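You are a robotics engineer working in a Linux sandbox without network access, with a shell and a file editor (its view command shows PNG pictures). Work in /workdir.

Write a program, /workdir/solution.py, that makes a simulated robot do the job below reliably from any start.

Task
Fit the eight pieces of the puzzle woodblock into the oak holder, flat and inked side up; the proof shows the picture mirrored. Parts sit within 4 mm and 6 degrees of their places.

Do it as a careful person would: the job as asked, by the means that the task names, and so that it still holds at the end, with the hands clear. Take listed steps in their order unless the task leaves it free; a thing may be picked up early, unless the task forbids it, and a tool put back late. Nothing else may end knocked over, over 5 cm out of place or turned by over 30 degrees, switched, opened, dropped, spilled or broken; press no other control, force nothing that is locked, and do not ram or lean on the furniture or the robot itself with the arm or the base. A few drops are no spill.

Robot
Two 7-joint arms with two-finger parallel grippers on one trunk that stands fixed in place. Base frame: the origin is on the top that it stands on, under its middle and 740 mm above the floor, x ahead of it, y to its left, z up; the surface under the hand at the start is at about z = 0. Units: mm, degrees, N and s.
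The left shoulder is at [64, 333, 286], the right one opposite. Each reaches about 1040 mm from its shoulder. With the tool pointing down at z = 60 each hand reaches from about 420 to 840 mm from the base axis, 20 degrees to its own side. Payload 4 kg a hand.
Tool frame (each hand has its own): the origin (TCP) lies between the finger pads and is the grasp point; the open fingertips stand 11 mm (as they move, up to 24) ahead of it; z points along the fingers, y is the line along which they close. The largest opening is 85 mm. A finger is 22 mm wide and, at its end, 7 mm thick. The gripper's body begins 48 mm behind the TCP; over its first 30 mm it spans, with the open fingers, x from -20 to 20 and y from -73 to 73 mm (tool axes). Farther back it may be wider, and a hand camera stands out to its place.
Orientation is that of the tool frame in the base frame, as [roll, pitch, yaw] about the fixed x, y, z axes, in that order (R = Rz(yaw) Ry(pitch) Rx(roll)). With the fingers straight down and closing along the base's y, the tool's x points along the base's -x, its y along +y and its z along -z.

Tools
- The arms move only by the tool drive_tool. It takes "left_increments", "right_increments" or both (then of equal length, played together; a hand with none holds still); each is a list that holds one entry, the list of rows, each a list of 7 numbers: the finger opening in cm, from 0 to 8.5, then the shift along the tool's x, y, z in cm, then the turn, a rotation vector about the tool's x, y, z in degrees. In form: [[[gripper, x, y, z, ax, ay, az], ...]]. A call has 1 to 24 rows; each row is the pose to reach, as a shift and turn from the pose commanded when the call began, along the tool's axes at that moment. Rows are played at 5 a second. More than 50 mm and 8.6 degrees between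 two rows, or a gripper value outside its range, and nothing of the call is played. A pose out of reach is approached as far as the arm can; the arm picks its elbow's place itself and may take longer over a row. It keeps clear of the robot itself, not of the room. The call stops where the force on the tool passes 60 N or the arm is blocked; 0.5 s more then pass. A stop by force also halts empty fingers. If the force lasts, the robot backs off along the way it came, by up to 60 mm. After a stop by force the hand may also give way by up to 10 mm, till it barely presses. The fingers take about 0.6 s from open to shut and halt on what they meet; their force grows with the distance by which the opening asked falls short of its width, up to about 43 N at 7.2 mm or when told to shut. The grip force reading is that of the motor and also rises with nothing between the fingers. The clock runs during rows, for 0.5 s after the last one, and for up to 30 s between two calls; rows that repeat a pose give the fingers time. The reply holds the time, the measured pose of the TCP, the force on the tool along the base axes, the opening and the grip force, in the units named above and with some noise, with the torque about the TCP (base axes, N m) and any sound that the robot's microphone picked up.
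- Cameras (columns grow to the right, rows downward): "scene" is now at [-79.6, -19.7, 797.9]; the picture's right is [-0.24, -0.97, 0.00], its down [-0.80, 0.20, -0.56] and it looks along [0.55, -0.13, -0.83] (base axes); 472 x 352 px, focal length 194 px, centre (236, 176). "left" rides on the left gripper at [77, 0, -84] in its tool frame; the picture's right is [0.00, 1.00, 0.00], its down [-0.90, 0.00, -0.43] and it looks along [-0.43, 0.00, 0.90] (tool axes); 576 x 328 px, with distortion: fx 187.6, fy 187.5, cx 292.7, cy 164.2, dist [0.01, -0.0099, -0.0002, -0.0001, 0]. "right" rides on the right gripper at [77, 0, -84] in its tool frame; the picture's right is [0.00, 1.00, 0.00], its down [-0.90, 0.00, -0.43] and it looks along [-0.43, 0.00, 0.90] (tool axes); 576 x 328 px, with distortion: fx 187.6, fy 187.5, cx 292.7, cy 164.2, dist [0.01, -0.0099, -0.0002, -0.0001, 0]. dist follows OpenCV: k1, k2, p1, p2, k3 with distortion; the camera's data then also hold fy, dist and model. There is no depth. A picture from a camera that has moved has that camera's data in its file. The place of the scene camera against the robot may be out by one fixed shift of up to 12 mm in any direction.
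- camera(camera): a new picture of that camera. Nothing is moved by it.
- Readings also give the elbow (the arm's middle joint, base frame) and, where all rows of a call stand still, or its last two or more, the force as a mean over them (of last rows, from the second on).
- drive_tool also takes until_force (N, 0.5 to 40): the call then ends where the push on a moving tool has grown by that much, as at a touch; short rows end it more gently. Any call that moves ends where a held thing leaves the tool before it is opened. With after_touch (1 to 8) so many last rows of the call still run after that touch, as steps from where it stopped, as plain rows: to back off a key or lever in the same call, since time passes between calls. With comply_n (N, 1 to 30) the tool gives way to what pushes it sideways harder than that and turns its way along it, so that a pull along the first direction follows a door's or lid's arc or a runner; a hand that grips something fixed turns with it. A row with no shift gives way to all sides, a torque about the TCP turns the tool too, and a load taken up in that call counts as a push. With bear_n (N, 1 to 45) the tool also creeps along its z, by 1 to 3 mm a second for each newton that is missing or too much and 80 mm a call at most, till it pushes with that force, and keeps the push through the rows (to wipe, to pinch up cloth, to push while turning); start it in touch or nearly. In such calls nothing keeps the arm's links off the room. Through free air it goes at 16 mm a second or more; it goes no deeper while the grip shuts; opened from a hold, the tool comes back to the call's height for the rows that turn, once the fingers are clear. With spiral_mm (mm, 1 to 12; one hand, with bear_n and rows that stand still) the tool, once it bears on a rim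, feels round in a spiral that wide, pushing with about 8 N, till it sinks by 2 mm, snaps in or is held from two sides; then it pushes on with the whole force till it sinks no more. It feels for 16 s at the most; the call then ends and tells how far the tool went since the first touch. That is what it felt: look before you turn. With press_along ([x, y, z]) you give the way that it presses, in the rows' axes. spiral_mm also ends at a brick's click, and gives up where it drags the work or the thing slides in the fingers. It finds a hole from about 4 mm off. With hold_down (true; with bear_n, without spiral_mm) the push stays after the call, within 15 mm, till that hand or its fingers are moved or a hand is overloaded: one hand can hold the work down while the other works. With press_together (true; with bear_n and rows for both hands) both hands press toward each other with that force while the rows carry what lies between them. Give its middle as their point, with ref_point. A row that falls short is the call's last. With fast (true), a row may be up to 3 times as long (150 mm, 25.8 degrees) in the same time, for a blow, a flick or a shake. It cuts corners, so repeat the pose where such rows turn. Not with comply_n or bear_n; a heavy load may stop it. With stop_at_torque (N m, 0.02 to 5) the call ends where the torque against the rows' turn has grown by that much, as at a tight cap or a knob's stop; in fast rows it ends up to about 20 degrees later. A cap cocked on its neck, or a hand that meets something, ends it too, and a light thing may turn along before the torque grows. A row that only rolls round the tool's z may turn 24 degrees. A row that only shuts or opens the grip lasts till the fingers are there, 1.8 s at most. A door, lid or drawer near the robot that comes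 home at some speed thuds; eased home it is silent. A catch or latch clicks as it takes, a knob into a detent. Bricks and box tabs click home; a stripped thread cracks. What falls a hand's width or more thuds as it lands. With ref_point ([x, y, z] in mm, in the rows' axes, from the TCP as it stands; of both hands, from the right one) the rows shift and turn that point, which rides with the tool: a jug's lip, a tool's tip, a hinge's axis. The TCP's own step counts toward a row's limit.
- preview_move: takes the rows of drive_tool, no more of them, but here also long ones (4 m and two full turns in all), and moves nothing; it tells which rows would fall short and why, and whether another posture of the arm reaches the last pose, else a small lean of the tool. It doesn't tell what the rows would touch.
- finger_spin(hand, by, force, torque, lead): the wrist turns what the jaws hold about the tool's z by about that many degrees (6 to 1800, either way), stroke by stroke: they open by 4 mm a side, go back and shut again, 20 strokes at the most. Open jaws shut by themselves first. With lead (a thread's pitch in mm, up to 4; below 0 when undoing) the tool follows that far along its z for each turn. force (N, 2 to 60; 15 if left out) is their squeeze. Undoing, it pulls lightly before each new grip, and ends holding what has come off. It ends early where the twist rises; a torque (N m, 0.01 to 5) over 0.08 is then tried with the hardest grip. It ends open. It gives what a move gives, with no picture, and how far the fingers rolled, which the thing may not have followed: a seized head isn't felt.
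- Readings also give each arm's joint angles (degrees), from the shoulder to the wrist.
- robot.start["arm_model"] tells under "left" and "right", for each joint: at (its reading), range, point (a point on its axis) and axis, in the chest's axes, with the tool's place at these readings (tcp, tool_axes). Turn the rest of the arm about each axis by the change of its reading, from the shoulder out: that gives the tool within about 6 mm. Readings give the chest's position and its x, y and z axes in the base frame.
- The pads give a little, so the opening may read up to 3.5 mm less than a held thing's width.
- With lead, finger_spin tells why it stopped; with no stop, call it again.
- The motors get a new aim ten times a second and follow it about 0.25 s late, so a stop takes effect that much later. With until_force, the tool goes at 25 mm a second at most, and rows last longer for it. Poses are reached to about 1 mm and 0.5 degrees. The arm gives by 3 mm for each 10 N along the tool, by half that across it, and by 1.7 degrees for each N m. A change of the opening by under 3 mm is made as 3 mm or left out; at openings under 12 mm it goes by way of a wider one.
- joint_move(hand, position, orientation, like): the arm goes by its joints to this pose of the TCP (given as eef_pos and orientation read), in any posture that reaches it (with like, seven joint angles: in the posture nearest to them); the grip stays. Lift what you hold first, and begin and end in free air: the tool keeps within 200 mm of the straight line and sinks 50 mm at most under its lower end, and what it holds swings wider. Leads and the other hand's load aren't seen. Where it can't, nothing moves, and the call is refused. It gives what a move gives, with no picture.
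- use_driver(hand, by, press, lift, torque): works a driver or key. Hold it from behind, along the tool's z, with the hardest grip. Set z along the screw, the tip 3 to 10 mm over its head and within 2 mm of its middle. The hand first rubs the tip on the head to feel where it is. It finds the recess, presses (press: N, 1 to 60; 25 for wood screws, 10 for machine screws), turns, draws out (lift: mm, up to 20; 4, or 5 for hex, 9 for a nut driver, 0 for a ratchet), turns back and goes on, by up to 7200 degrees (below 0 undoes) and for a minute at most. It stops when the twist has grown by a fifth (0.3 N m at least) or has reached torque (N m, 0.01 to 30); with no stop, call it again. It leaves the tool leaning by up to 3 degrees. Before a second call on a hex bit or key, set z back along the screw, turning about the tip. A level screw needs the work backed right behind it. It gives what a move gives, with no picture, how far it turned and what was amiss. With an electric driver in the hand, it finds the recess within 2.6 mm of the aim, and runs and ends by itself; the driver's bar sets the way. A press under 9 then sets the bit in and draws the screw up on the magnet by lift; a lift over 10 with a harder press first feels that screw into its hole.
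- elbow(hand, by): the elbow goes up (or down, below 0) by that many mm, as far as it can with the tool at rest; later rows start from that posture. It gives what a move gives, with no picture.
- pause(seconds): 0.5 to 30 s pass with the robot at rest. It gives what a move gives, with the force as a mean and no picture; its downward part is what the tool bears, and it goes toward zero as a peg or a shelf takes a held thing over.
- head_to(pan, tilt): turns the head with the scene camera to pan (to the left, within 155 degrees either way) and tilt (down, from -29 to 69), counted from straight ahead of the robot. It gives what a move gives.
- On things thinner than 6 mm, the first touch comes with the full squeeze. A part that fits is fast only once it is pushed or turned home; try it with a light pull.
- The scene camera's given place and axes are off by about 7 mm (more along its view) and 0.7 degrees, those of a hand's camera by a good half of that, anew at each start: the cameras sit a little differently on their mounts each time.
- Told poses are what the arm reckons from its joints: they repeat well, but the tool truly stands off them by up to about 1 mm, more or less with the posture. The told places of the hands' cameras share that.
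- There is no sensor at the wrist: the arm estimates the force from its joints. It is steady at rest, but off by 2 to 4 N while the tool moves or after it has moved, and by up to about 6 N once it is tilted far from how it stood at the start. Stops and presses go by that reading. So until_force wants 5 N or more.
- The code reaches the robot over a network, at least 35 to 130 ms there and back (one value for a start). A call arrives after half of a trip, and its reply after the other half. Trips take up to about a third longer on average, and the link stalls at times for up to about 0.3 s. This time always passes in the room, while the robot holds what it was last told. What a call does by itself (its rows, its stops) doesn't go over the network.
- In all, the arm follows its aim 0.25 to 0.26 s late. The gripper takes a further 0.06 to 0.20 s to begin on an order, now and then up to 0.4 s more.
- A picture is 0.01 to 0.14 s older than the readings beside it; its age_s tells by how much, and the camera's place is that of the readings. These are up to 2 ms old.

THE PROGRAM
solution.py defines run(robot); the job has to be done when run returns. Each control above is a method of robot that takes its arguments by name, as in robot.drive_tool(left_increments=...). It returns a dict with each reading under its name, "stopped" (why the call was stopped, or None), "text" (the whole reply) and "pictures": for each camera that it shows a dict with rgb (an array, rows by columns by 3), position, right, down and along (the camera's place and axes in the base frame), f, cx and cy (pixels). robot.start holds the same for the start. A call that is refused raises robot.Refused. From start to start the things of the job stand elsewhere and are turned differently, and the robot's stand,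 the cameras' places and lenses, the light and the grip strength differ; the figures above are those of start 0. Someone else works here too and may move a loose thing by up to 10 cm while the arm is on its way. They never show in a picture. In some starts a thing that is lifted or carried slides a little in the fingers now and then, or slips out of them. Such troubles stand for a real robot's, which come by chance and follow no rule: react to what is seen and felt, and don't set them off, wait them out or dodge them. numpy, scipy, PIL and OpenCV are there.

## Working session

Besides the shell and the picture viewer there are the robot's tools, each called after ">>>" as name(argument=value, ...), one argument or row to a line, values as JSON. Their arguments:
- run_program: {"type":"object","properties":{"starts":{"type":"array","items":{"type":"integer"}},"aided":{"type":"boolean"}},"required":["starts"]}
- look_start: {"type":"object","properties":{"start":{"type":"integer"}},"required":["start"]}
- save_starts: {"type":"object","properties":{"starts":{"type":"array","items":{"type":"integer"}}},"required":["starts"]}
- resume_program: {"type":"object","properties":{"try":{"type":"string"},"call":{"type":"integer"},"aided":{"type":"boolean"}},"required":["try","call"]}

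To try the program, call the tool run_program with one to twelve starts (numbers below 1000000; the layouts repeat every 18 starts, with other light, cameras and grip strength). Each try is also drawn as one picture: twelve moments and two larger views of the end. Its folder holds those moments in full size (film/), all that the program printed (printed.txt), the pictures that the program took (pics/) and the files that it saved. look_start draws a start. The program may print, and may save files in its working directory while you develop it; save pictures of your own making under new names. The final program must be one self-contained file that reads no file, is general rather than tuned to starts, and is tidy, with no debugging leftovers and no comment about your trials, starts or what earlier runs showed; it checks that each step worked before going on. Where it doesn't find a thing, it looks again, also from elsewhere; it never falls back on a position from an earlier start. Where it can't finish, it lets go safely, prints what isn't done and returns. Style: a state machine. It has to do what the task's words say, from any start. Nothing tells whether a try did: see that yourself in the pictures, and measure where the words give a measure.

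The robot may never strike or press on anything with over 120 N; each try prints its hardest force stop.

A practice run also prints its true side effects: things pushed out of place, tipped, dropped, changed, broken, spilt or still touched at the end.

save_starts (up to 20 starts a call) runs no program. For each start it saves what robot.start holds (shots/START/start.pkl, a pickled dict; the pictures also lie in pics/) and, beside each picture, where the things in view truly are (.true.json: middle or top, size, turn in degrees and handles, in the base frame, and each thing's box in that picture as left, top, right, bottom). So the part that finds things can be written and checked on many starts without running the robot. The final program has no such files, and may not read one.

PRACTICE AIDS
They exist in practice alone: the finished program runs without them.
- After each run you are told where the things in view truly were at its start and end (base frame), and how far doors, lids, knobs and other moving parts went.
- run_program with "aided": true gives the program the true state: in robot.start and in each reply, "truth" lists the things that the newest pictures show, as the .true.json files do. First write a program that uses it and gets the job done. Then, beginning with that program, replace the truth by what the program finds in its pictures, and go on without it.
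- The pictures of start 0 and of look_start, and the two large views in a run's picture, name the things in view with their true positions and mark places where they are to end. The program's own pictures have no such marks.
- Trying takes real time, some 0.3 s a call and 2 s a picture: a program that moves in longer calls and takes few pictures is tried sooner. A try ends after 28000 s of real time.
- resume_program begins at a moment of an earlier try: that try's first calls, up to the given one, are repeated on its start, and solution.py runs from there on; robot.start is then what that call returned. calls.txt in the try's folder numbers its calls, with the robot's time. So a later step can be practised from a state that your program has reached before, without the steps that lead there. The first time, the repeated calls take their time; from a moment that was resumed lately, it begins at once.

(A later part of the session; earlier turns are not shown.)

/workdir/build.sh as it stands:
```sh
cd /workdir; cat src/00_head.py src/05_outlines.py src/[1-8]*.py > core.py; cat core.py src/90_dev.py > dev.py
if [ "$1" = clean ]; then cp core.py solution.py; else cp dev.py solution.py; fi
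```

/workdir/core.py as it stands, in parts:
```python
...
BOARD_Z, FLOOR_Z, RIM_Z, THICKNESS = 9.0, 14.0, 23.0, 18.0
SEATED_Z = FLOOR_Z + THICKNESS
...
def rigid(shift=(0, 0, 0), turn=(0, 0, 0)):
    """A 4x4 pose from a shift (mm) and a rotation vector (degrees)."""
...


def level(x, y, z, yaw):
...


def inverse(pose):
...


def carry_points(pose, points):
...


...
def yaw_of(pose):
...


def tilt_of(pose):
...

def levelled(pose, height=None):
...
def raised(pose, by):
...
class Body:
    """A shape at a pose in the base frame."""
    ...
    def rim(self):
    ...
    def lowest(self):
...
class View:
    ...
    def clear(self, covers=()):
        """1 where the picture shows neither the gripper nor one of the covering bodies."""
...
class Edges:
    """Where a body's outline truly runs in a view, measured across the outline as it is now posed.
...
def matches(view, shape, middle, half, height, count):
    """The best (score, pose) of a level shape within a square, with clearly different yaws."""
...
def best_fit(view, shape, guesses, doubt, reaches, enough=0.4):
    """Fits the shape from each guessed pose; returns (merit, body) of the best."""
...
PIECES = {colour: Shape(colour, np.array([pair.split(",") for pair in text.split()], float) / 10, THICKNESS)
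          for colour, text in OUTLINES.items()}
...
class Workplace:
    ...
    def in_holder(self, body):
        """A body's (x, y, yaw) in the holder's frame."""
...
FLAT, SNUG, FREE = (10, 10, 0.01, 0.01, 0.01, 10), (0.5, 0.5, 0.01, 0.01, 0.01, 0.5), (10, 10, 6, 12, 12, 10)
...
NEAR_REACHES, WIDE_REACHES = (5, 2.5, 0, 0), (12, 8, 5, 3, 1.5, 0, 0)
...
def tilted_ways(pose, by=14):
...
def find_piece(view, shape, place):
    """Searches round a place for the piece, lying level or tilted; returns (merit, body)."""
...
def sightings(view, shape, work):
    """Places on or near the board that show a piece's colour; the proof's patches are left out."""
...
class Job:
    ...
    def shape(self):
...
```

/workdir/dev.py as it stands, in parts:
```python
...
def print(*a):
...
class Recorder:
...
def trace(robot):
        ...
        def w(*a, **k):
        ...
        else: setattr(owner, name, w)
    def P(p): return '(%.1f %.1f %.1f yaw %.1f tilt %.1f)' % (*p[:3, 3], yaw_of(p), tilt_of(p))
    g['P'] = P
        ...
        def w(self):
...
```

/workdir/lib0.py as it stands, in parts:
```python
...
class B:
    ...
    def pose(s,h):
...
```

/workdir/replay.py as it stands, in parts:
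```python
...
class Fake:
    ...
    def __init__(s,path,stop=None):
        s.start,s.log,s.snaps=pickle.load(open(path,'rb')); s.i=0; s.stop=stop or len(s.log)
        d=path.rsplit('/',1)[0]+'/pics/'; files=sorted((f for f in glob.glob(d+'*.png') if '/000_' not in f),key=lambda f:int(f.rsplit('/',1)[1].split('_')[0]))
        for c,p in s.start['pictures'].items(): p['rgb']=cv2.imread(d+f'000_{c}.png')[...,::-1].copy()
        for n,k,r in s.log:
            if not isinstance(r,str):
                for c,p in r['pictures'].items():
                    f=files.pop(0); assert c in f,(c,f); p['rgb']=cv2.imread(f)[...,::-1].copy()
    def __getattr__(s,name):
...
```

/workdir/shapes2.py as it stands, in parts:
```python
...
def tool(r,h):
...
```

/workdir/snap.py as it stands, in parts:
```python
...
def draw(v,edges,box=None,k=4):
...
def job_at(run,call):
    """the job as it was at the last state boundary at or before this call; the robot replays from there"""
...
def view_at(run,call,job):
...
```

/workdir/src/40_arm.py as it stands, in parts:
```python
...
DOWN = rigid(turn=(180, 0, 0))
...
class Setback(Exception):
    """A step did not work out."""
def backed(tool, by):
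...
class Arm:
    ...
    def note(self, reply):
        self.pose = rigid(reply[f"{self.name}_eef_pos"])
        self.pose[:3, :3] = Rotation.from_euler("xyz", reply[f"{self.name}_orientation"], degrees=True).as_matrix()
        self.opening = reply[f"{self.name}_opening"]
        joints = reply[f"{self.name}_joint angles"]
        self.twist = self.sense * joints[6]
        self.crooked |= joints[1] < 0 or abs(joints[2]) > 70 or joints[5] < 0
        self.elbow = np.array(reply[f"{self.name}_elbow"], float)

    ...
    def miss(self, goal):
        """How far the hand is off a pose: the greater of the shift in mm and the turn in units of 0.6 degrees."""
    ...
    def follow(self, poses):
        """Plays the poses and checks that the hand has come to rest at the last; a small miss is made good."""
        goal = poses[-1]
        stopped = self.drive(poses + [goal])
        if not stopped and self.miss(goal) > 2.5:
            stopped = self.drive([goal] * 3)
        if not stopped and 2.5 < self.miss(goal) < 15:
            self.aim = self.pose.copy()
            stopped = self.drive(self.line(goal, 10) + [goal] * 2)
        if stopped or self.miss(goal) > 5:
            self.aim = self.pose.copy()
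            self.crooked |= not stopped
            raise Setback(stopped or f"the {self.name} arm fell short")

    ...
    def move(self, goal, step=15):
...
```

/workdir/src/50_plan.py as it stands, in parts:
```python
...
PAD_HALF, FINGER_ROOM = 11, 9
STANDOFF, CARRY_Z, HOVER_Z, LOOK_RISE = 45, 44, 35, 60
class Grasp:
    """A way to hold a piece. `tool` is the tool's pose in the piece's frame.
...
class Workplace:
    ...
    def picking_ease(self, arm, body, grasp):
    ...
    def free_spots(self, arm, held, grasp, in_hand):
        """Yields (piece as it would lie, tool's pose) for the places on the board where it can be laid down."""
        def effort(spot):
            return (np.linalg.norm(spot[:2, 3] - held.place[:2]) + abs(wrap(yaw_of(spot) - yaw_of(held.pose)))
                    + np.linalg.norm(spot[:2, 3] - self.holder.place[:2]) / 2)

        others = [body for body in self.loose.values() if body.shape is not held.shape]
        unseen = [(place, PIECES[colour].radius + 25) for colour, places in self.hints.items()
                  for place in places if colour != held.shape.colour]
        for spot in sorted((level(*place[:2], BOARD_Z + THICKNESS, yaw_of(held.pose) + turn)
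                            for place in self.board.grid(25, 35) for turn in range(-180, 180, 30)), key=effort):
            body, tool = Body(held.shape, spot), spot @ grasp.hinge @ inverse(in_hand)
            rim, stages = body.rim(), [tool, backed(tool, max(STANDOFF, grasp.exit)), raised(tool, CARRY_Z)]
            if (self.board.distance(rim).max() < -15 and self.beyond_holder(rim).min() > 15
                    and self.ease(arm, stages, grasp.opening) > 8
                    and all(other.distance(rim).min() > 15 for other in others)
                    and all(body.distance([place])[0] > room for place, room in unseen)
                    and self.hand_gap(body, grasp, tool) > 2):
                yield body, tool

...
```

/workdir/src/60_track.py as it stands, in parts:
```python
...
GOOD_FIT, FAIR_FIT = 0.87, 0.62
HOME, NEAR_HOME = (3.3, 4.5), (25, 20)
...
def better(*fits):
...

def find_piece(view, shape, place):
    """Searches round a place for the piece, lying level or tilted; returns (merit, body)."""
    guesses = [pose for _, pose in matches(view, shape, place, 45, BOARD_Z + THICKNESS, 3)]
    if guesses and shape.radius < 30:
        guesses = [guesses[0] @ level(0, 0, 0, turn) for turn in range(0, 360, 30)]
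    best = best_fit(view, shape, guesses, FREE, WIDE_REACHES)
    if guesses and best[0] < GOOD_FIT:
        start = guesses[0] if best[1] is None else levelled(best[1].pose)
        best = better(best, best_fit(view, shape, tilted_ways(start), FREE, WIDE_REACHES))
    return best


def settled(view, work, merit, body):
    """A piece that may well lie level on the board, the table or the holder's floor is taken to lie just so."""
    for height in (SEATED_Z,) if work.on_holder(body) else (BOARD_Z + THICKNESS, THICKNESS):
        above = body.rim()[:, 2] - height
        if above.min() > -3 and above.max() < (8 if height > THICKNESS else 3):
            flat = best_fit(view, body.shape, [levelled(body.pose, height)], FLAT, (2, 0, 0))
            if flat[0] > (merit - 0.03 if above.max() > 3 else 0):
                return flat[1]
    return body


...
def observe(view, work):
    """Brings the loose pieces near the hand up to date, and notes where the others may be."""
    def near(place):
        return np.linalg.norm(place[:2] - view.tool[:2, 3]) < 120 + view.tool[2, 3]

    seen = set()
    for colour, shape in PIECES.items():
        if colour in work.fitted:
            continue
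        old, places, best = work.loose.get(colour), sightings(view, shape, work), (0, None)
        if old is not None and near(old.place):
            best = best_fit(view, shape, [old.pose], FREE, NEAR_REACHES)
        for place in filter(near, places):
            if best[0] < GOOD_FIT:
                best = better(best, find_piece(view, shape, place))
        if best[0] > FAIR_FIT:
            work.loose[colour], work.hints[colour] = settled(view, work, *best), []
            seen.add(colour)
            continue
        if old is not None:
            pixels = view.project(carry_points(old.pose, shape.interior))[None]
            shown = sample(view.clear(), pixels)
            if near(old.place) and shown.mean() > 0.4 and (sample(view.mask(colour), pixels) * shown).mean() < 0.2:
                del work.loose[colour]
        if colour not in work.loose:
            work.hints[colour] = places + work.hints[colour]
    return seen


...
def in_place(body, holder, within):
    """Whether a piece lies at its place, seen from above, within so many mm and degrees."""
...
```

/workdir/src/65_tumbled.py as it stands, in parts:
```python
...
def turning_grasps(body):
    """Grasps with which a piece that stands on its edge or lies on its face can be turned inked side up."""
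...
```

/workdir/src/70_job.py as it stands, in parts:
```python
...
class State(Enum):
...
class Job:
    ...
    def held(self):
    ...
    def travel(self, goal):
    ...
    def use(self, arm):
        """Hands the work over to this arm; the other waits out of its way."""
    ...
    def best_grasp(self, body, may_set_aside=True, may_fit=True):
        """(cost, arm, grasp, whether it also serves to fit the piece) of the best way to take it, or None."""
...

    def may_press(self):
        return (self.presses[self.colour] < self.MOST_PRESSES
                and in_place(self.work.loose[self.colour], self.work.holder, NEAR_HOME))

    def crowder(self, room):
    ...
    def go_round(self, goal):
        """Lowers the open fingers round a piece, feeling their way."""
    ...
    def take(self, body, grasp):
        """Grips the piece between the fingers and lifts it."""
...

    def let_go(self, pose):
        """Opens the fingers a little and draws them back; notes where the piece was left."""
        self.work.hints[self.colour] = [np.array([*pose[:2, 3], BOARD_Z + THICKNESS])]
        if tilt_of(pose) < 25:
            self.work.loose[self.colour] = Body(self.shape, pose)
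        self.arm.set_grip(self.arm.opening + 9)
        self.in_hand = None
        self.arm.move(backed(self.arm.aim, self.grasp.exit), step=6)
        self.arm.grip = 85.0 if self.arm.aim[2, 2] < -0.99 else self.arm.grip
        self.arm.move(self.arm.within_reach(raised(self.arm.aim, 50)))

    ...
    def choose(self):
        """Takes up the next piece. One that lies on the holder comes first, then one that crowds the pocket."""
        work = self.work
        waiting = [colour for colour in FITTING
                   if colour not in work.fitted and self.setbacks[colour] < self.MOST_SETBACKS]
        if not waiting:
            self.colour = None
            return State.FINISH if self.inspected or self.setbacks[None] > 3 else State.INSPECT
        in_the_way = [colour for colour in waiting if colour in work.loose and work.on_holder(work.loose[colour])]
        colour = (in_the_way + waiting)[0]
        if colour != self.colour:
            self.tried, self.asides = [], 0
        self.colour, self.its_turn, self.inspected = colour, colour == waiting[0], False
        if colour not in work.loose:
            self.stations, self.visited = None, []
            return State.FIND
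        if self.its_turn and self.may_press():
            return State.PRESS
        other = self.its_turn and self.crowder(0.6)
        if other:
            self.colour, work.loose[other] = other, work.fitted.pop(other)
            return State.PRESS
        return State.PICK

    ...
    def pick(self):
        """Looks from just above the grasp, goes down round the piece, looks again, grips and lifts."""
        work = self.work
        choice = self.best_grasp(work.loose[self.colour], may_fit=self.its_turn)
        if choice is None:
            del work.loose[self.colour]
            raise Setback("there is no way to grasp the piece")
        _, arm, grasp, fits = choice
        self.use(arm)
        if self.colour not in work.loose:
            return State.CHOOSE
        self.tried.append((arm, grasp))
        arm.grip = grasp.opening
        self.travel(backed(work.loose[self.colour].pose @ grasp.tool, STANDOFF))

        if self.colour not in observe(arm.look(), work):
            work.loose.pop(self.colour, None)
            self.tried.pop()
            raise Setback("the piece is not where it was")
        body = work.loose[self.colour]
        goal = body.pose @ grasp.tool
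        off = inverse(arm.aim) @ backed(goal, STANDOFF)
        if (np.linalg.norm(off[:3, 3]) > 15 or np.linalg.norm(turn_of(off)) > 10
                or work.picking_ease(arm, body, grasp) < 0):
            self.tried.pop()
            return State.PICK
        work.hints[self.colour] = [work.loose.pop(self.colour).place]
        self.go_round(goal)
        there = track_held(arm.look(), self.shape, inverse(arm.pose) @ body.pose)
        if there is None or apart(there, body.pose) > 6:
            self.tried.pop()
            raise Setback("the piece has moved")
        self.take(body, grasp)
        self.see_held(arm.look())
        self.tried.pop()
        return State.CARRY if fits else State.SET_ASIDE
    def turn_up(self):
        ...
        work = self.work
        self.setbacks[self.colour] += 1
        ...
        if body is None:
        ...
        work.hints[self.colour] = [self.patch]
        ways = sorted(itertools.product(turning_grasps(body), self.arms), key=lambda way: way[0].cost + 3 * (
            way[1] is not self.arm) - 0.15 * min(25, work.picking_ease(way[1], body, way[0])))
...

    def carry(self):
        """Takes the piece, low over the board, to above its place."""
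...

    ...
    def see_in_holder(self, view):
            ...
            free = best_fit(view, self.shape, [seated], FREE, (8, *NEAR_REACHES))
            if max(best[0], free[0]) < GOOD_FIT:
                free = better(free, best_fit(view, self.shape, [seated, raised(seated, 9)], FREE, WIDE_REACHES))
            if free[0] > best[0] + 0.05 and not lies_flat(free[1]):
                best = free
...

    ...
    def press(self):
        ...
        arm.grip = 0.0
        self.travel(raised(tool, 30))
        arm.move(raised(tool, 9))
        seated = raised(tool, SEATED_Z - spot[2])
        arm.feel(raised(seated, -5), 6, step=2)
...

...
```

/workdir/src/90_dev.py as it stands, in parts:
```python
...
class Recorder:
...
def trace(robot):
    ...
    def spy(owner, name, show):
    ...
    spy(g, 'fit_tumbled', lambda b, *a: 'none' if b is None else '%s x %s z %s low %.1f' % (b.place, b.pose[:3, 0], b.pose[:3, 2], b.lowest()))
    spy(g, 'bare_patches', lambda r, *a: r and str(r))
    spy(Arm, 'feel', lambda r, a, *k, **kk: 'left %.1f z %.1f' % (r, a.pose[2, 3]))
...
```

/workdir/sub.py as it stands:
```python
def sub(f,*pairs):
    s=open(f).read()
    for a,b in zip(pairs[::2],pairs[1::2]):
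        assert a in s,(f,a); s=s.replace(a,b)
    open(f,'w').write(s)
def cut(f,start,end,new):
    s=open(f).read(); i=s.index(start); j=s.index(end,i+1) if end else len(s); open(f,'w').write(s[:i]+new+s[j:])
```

View /workdir/v/a.png

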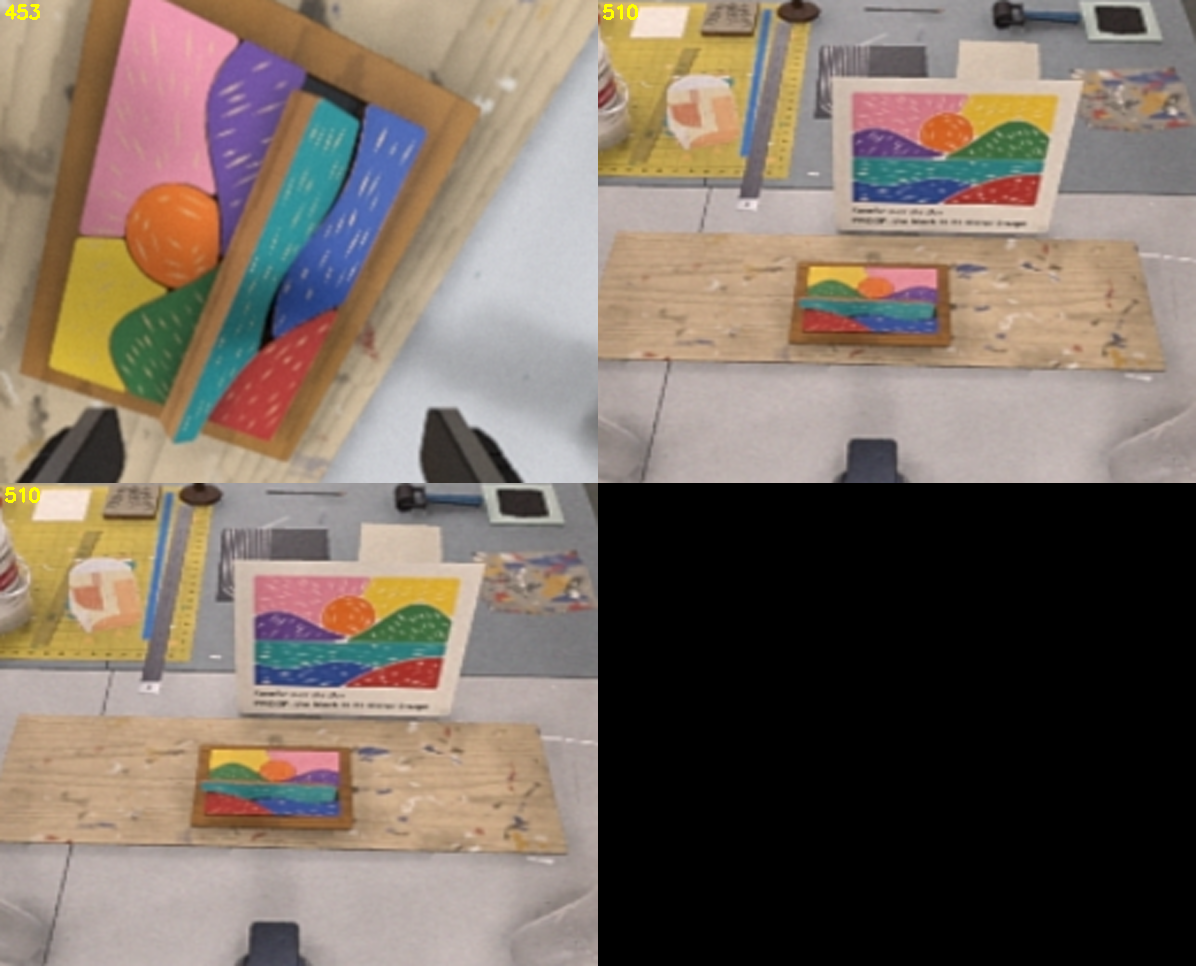

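```bash
cd /workdir && export OMP_NUM_THREADS=1; python - <<'EOF'
from sub import sub
sub('replay.py',"""        for c,p in s.start['pictures'].items(): p['rgb']=cv2.imread(d+f'000_{c}.png')[...,::-1].copy()
""","""        for c,p in s.start['pictures'].items():
            im=cv2.imread(d+f'000_{c}.png')
            if im is not None: p['rgb']=im[...,::-1].copy()
        files=files[len(files)-sum(len(r['pictures']) for _,_,r in s.log if not isinstance(r,str)):]
""")
EOF
cat > t11.py <<'EOF'
from snap import *
run='023_start39'; j,_=job_at(run,452); w=j.work; shape=PIECES['teal']
v=view_at(run,453,j); ims=[]
def rep(m,b):
    print('%.2f'%m,b.place,'yaw %.1f tilt %.1f'%(yaw_of(b.pose),tilt_of(b.pose)),b.pose[:3,2],'z %.1f..%.1f low %.1f'%(b.rim()[:,2].min(),b.rim()[:,2].max(),b.lowest()),w.in_holder(b)-(*shape.home,0))
    ims.append(draw(v,[Edges(v,b,v.clear())],(200,20,380,230),3))
for pl in sightings(v,shape,w):
    m,b=find_piece(v,shape,pl); rep(m,b)
    for z in (36,45):
        g=[p for _,p in matches(v,shape,pl,45,z,3)]
        rep(*best_fit(v,shape,[g[0]]+tilted_ways(g[0],28),FREE,WIDE_REACHES))
cv2.imwrite('v/a.png',np.hstack(ims))
EOF
python t11.py
```

```text
0.90 [315.71   3.72  29.51] yaw -94.2 tilt 27.0 [-0.42 -0.17  0.89] z 8.6..53.5 low -7.4 [-2.23 -2.73 -4.22]
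0.98 [317.3    7.9   41.78] yaw -92.1 tilt 37.0 [-0.6  -0.02  0.8 ] z 28.0..53.6 low 13.6 [-6.41 -1.14 -2.19]
0.97 [317.34   7.96  42.28] yaw -92.0 tilt 37.2 [-0.6  -0.02  0.8 ] z 28.7..53.7 low 14.3 [-6.47 -1.09 -2.06][ WARN:0@0.576] global loadsave.cpp:275 findDecoder imread_('runs/023_start39/pics/000_scene.png'): can't open/read file: check file path/integrity
```

View /workdir/v/a.png

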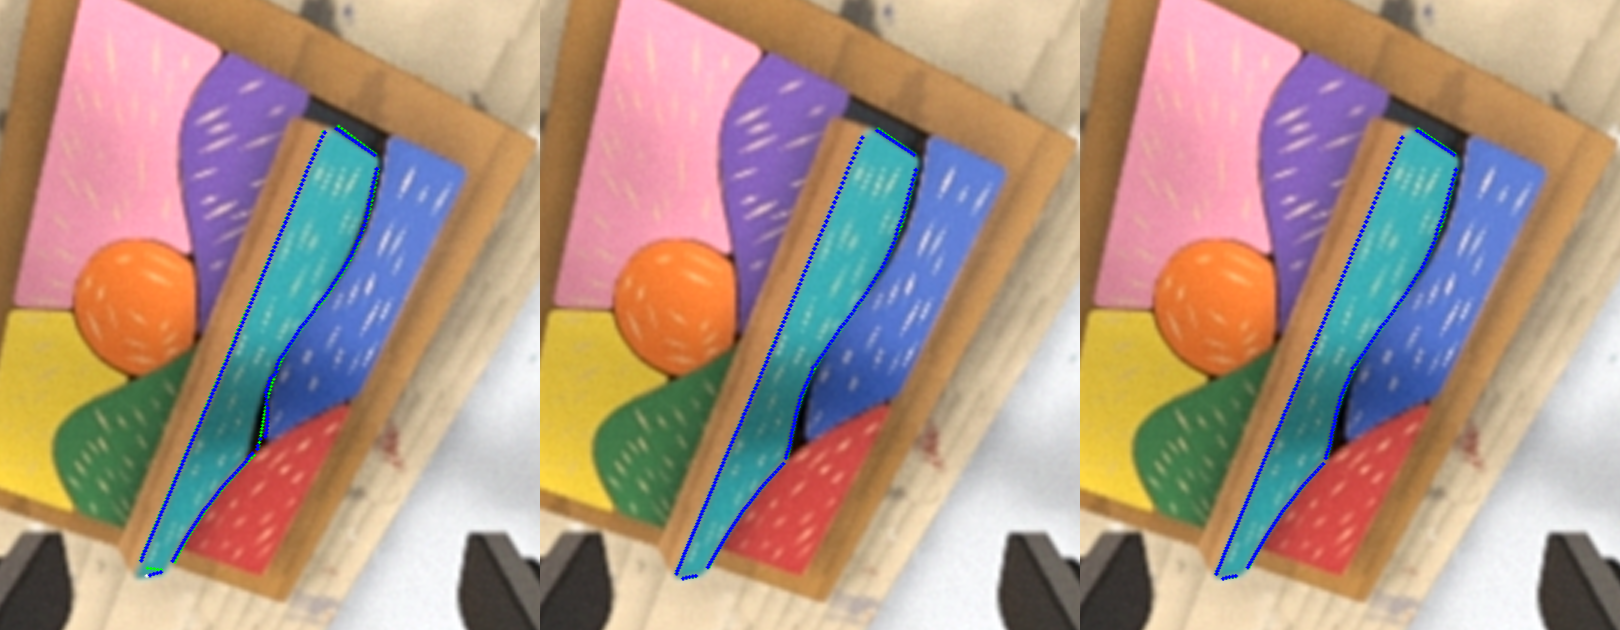

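```bash
cd /workdir && export OMP_NUM_THREADS=1; python - <<'EOF'
from sub import sub,cut
t=open('src/60_track.py').read()
a=t.index('def find_piece('); b=t.index('def settled(')
t=t[:a]+'''def convincing(merit, body):
    """A tilted fit has more ways to be wrong than a level one, so it has to be borne out better."""
    return merit > GOOD_FIT and (tilt_of(body.pose) < 12 or merit > 0.96)


def find_piece(view, shape, place):
    """Searches round a place for the piece, lying level, tilted, or up on others; returns (merit, body)."""
    best = (0.0, None)
    for height, tilt in ((BOARD_Z + THICKNESS, 14), (SEATED_Z + 10, 28)):
        guesses = [pose for _, pose in matches(view, shape, place, 45, height, 3)]
        if guesses and shape.radius < 30:
            guesses = [guesses[0] @ level(0, 0, 0, turn) for turn in range(0, 360, 30)]
        found = best_fit(view, shape, guesses, FREE, WIDE_REACHES)
        if guesses and not convincing(*found):
            start = guesses[0] if found[1] is None else levelled(found[1].pose, height)
            found = better(found, best_fit(view, shape, tilted_ways(start, tilt), FREE, WIDE_REACHES))
        best = better(best, found)
        if convincing(*best):
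            break
    return best


'''+t[b:]
open('src/60_track.py','w').write(t)
sub('src/60_track.py','''            if best[0] < GOOD_FIT:
                best = better(best, find_piece(view, shape, place))''','''            if not convincing(*best):
                best = better(best, find_piece(view, shape, place))''')

sub('src/40_arm.py','''        self.opening = reply[f"{self.name}_opening"]
''','''        self.opening = reply[f"{self.name}_opening"]
        self.touches = np.linalg.norm(reply[f"{self.name}_contact_force"]) > 10
''','if not stopped and 2.5 < self.miss(goal) < 15:','if not stopped and not self.touches and 2.5 < self.miss(goal) < 15:',
'self.crooked |= not stopped\n','self.crooked |= not (stopped or self.touches)\n')

sub('src/50_plan.py','''            rim, stages = body.rim(), [tool, backed(tool, max(STANDOFF, grasp.exit)), raised(tool, CARRY_Z)]
''','''            rim = np.vstack([body.rim(), carry_points(tool @ in_hand, held.shape.points)])
            stages = [tool, backed(tool, max(STANDOFF, grasp.exit)), raised(tool, CARRY_Z)]
''')

open('src/65_tumbled.py','a').write('''

def plain_grasps(body):
    """Upright grasps across the piece just as it lies, with which it can only be laid down elsewhere."""
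    points = np.vstack([carry_points(body.pose, body.shape.points - (0, 0, depth))
                        for depth in np.linspace(0, THICKNESS, 7)])
    slant = level(0, 0, 0, -yaw_of(body.pose)) @ rigid(-body.place) @ body.pose
    hinge = raised(slant, -THICKNESS - Body(body.shape, slant).lowest())

    def across(turn, offset):
        frame = level(*points.mean(0)[:2], 0, turn)
        x, y, z = carry_points(inverse(frame), points).T
        y, z = y[np.abs(x - offset) < PAD_HALF], z[np.abs(x - offset) < PAD_HALF]
        if len(y) < 2:
            return frame, math.inf
        widest = min(z[y < y.min() + 2].max(), z[y > y.max() - 2].max())
        return frame @ level(offset, (y.min() + y.max()) / 2, widest, 0), float(np.ptp(y))

    grasps = []
    for offset in range(-60, 61, 10):
        pinches = [across(turn, offset) for turn in range(0, 360, 5)]
        for i, (tips, width) in enumerate(pinches):
            if 14 < width < 66 and width <= pinches[i - 1][1] and width <= pinches[(i + 1) % len(pinches)][1]:
                grasps += [Grasp(inverse(body.pose) @ raised(tips, -depth), width, 0, 0,
                                 20 + width / 15 + abs(offset) / 15 - depth / 2, hinge) for depth in (8, 5.5, 3)]
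    return grasps
''')

t=open('src/70_job.py').read()
a=t.index('        ways = sorted(itertools.product(turning_grasps'); b=t.index('    def carry(self)')
t=t[:a]+'''        if not self.take_anyhow(body, turning_grasps(body) + plain_grasps(body)):
            raise Setback("there is no way to turn the piece over")
        return State.SET_ASIDE

'''+t[b:]
open('src/70_job.py','w').write(t)
sub('src/70_job.py','''    def let_go(self, pose):''','''    def take_anyhow(self, body, grasps):
        """Takes the piece with the best of these grasps that lets it be laid on the board; False if none does."""
        work, ways = self.work, []
        for grasp, arm in itertools.product(grasps, self.arms):
            ease = work.picking_ease(arm, body, grasp)
            if ease > 0:
                ways.append((grasp.cost + 3 * (arm is not self.arm) - 0.15 * min(25, ease), grasp, arm))
        for _, grasp, arm in sorted(ways, key=lambda way: way[0]):
            if any(work.free_spots(arm, body, grasp, inverse(grasp.tool))):
                work.hints[self.colour] = [body.place]
                self.use(arm)
                work.loose.pop(self.colour, None)
                arm.grip = grasp.opening
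                self.travel(backed(body.pose @ grasp.tool, STANDOFF))
                self.go_round(body.pose @ grasp.tool)
                self.take(body, grasp)
                return True
        return False

    def let_go(self, pose):''',
'''    def may_press(self):
        return (self.presses[self.colour] < self.MOST_PRESSES
                and in_place(self.work.loose[self.colour], self.work.holder, NEAR_HOME))
''','''    def may_press(self, most_tilt=20):
        body = self.work.loose[self.colour]
        return (self.presses[self.colour] < self.MOST_PRESSES and tilt_of(body.pose) < most_tilt
                and in_place(body, self.work.holder, NEAR_HOME))
''',
'''        choice = self.best_grasp(work.loose[self.colour], may_fit=self.its_turn)
        if choice is None:
            del work.loose[self.colour]
''','''        body = work.loose[self.colour]
        choice = self.best_grasp(body, may_fit=self.its_turn)
        if choice is None:
            if self.take_anyhow(body, plain_grasps(body)):
                return State.SET_ASIDE
            if self.may_press(most_tilt=50):
                return State.PRESS
            del work.loose[self.colour]
''',
'''            return State.FINISH if self.inspected or self.setbacks[None] > 3 else State.INSPECT
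''','''            complete = len(work.fitted) == len(PIECES)
            return State.INSPECT if complete and not self.inspected and self.setbacks[None] < 4 else State.FINISH
''',
'''        self.travel(raised(tool, 30))
        arm.move(raised(tool, 9))
''','''        above = raised(tool, body.rim()[:, 2].max() + 9 - spot[2])
        self.travel(raised(above, 20))
        arm.move(above)
''',
'''            if max(best[0], free[0]) < GOOD_FIT:
                free = better(free, best_fit(view, self.shape, [seated, raised(seated, 9)], FREE, WIDE_REACHES))
''','''            if not convincing(*better(best, free)):
                free = better(free, best_fit(view, self.shape, [seated, raised(seated, 9)], FREE, WIDE_REACHES),
                              find_piece(view, self.shape, seated[:3, 3]))
''')
sub('src/90_dev.py',"    spy(g, 'bare_patches'","    spy(Job, 'take_anyhow', lambda r, j, b, gs: '%s of %d %s' % (r, len(gs), r and 'cost %.1f w %.1f opening %.1f' % (j.grasp.cost, j.grasp.width, j.arm.opening)))\n    spy(g, 'bare_patches'")
EOF
sh build.sh; cat > t12.py <<'EOF'
from snap import *
import time
run='023_start39'; j,_=job_at(run,452); w=j.work; shape=PIECES['teal']
v=view_at(run,453,j); t=time.time(); print(observe(v,w),time.time()-t); b=w.loose['teal']; print(b.place,tilt_of(b.pose))
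print(j.best_grasp(b)); t=time.time(); gs=plain_grasps(b); print(len(gs),time.time()-t)
for g in sorted(gs,key=lambda g:g.cost):
    for arm in j.arms:
        e=w.picking_ease(arm,b,g)
        if e>0: print(arm.name,round(g.cost,1),round(g.width,1),round(e,1),(b.pose@g.tool)[:3,3],yaw_of(b.pose@g.tool@DOWN),any(w.free_spots(arm,b,g,inverse(g.tool))))
print(time.time()-t)
EOF
python t12.py 2>&1 | grep -v WARN | head -20
```

```text
{'teal'} 0.12917041778564453
[317.09   7.37  40.11] 35.3006066209016
None
132 0.08968663215637207
left 30.7 29.5 3.8 [323.61  14.    55.78] -90.00000000000001 True
right 30.7 29.5 3.8 [323.61  14.    55.78] -90.00000000000001 True
left 31.5 34.5 18.5 [309.05  93.22  56.3 ] -19.999999999999993 True
right 31.5 34.5 18.5 [309.05  93.22  56.3 ] -19.999999999999993 True
left 31.7 29.5 3.8 [323.61  14.    55.78] 90.0 True
right 31.7 29.5 3.8 [323.61  14.    55.78] 90.0 True
left 31.9 20.1 9.0 [348.66  97.6   56.48] -170.0 True
right 31.9 20.1 9.0 [348.66  97.6   56.48] -170.0 True
left 31.9 31.7 3.8 [323.8   24.12  55.6 ] -85.00000000000001 True
right 31.9 31.7 3.8 [323.8   24.12  55.6 ] -85.00000000000001 True
left 32.5 34.5 3.6 [309.05  93.22  56.3 ] 160.0 True
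right 32.5 34.5 18.5 [309.05  93.22  56.3 ] 160.0 True
left 32.9 20.1 9.0 [348.66  97.6   56.48] 10.000000000000002 True
right 32.9 20.1 9.0 [348.66  97.6   56.48] 10.000000000000002 True
left 32.9 31.7 3.8 [323.8   24.12  55.6 ] 95.0 True
right 32.9 31.7 3.8 [323.8   24.12  55.6 ] 95.0 True
```

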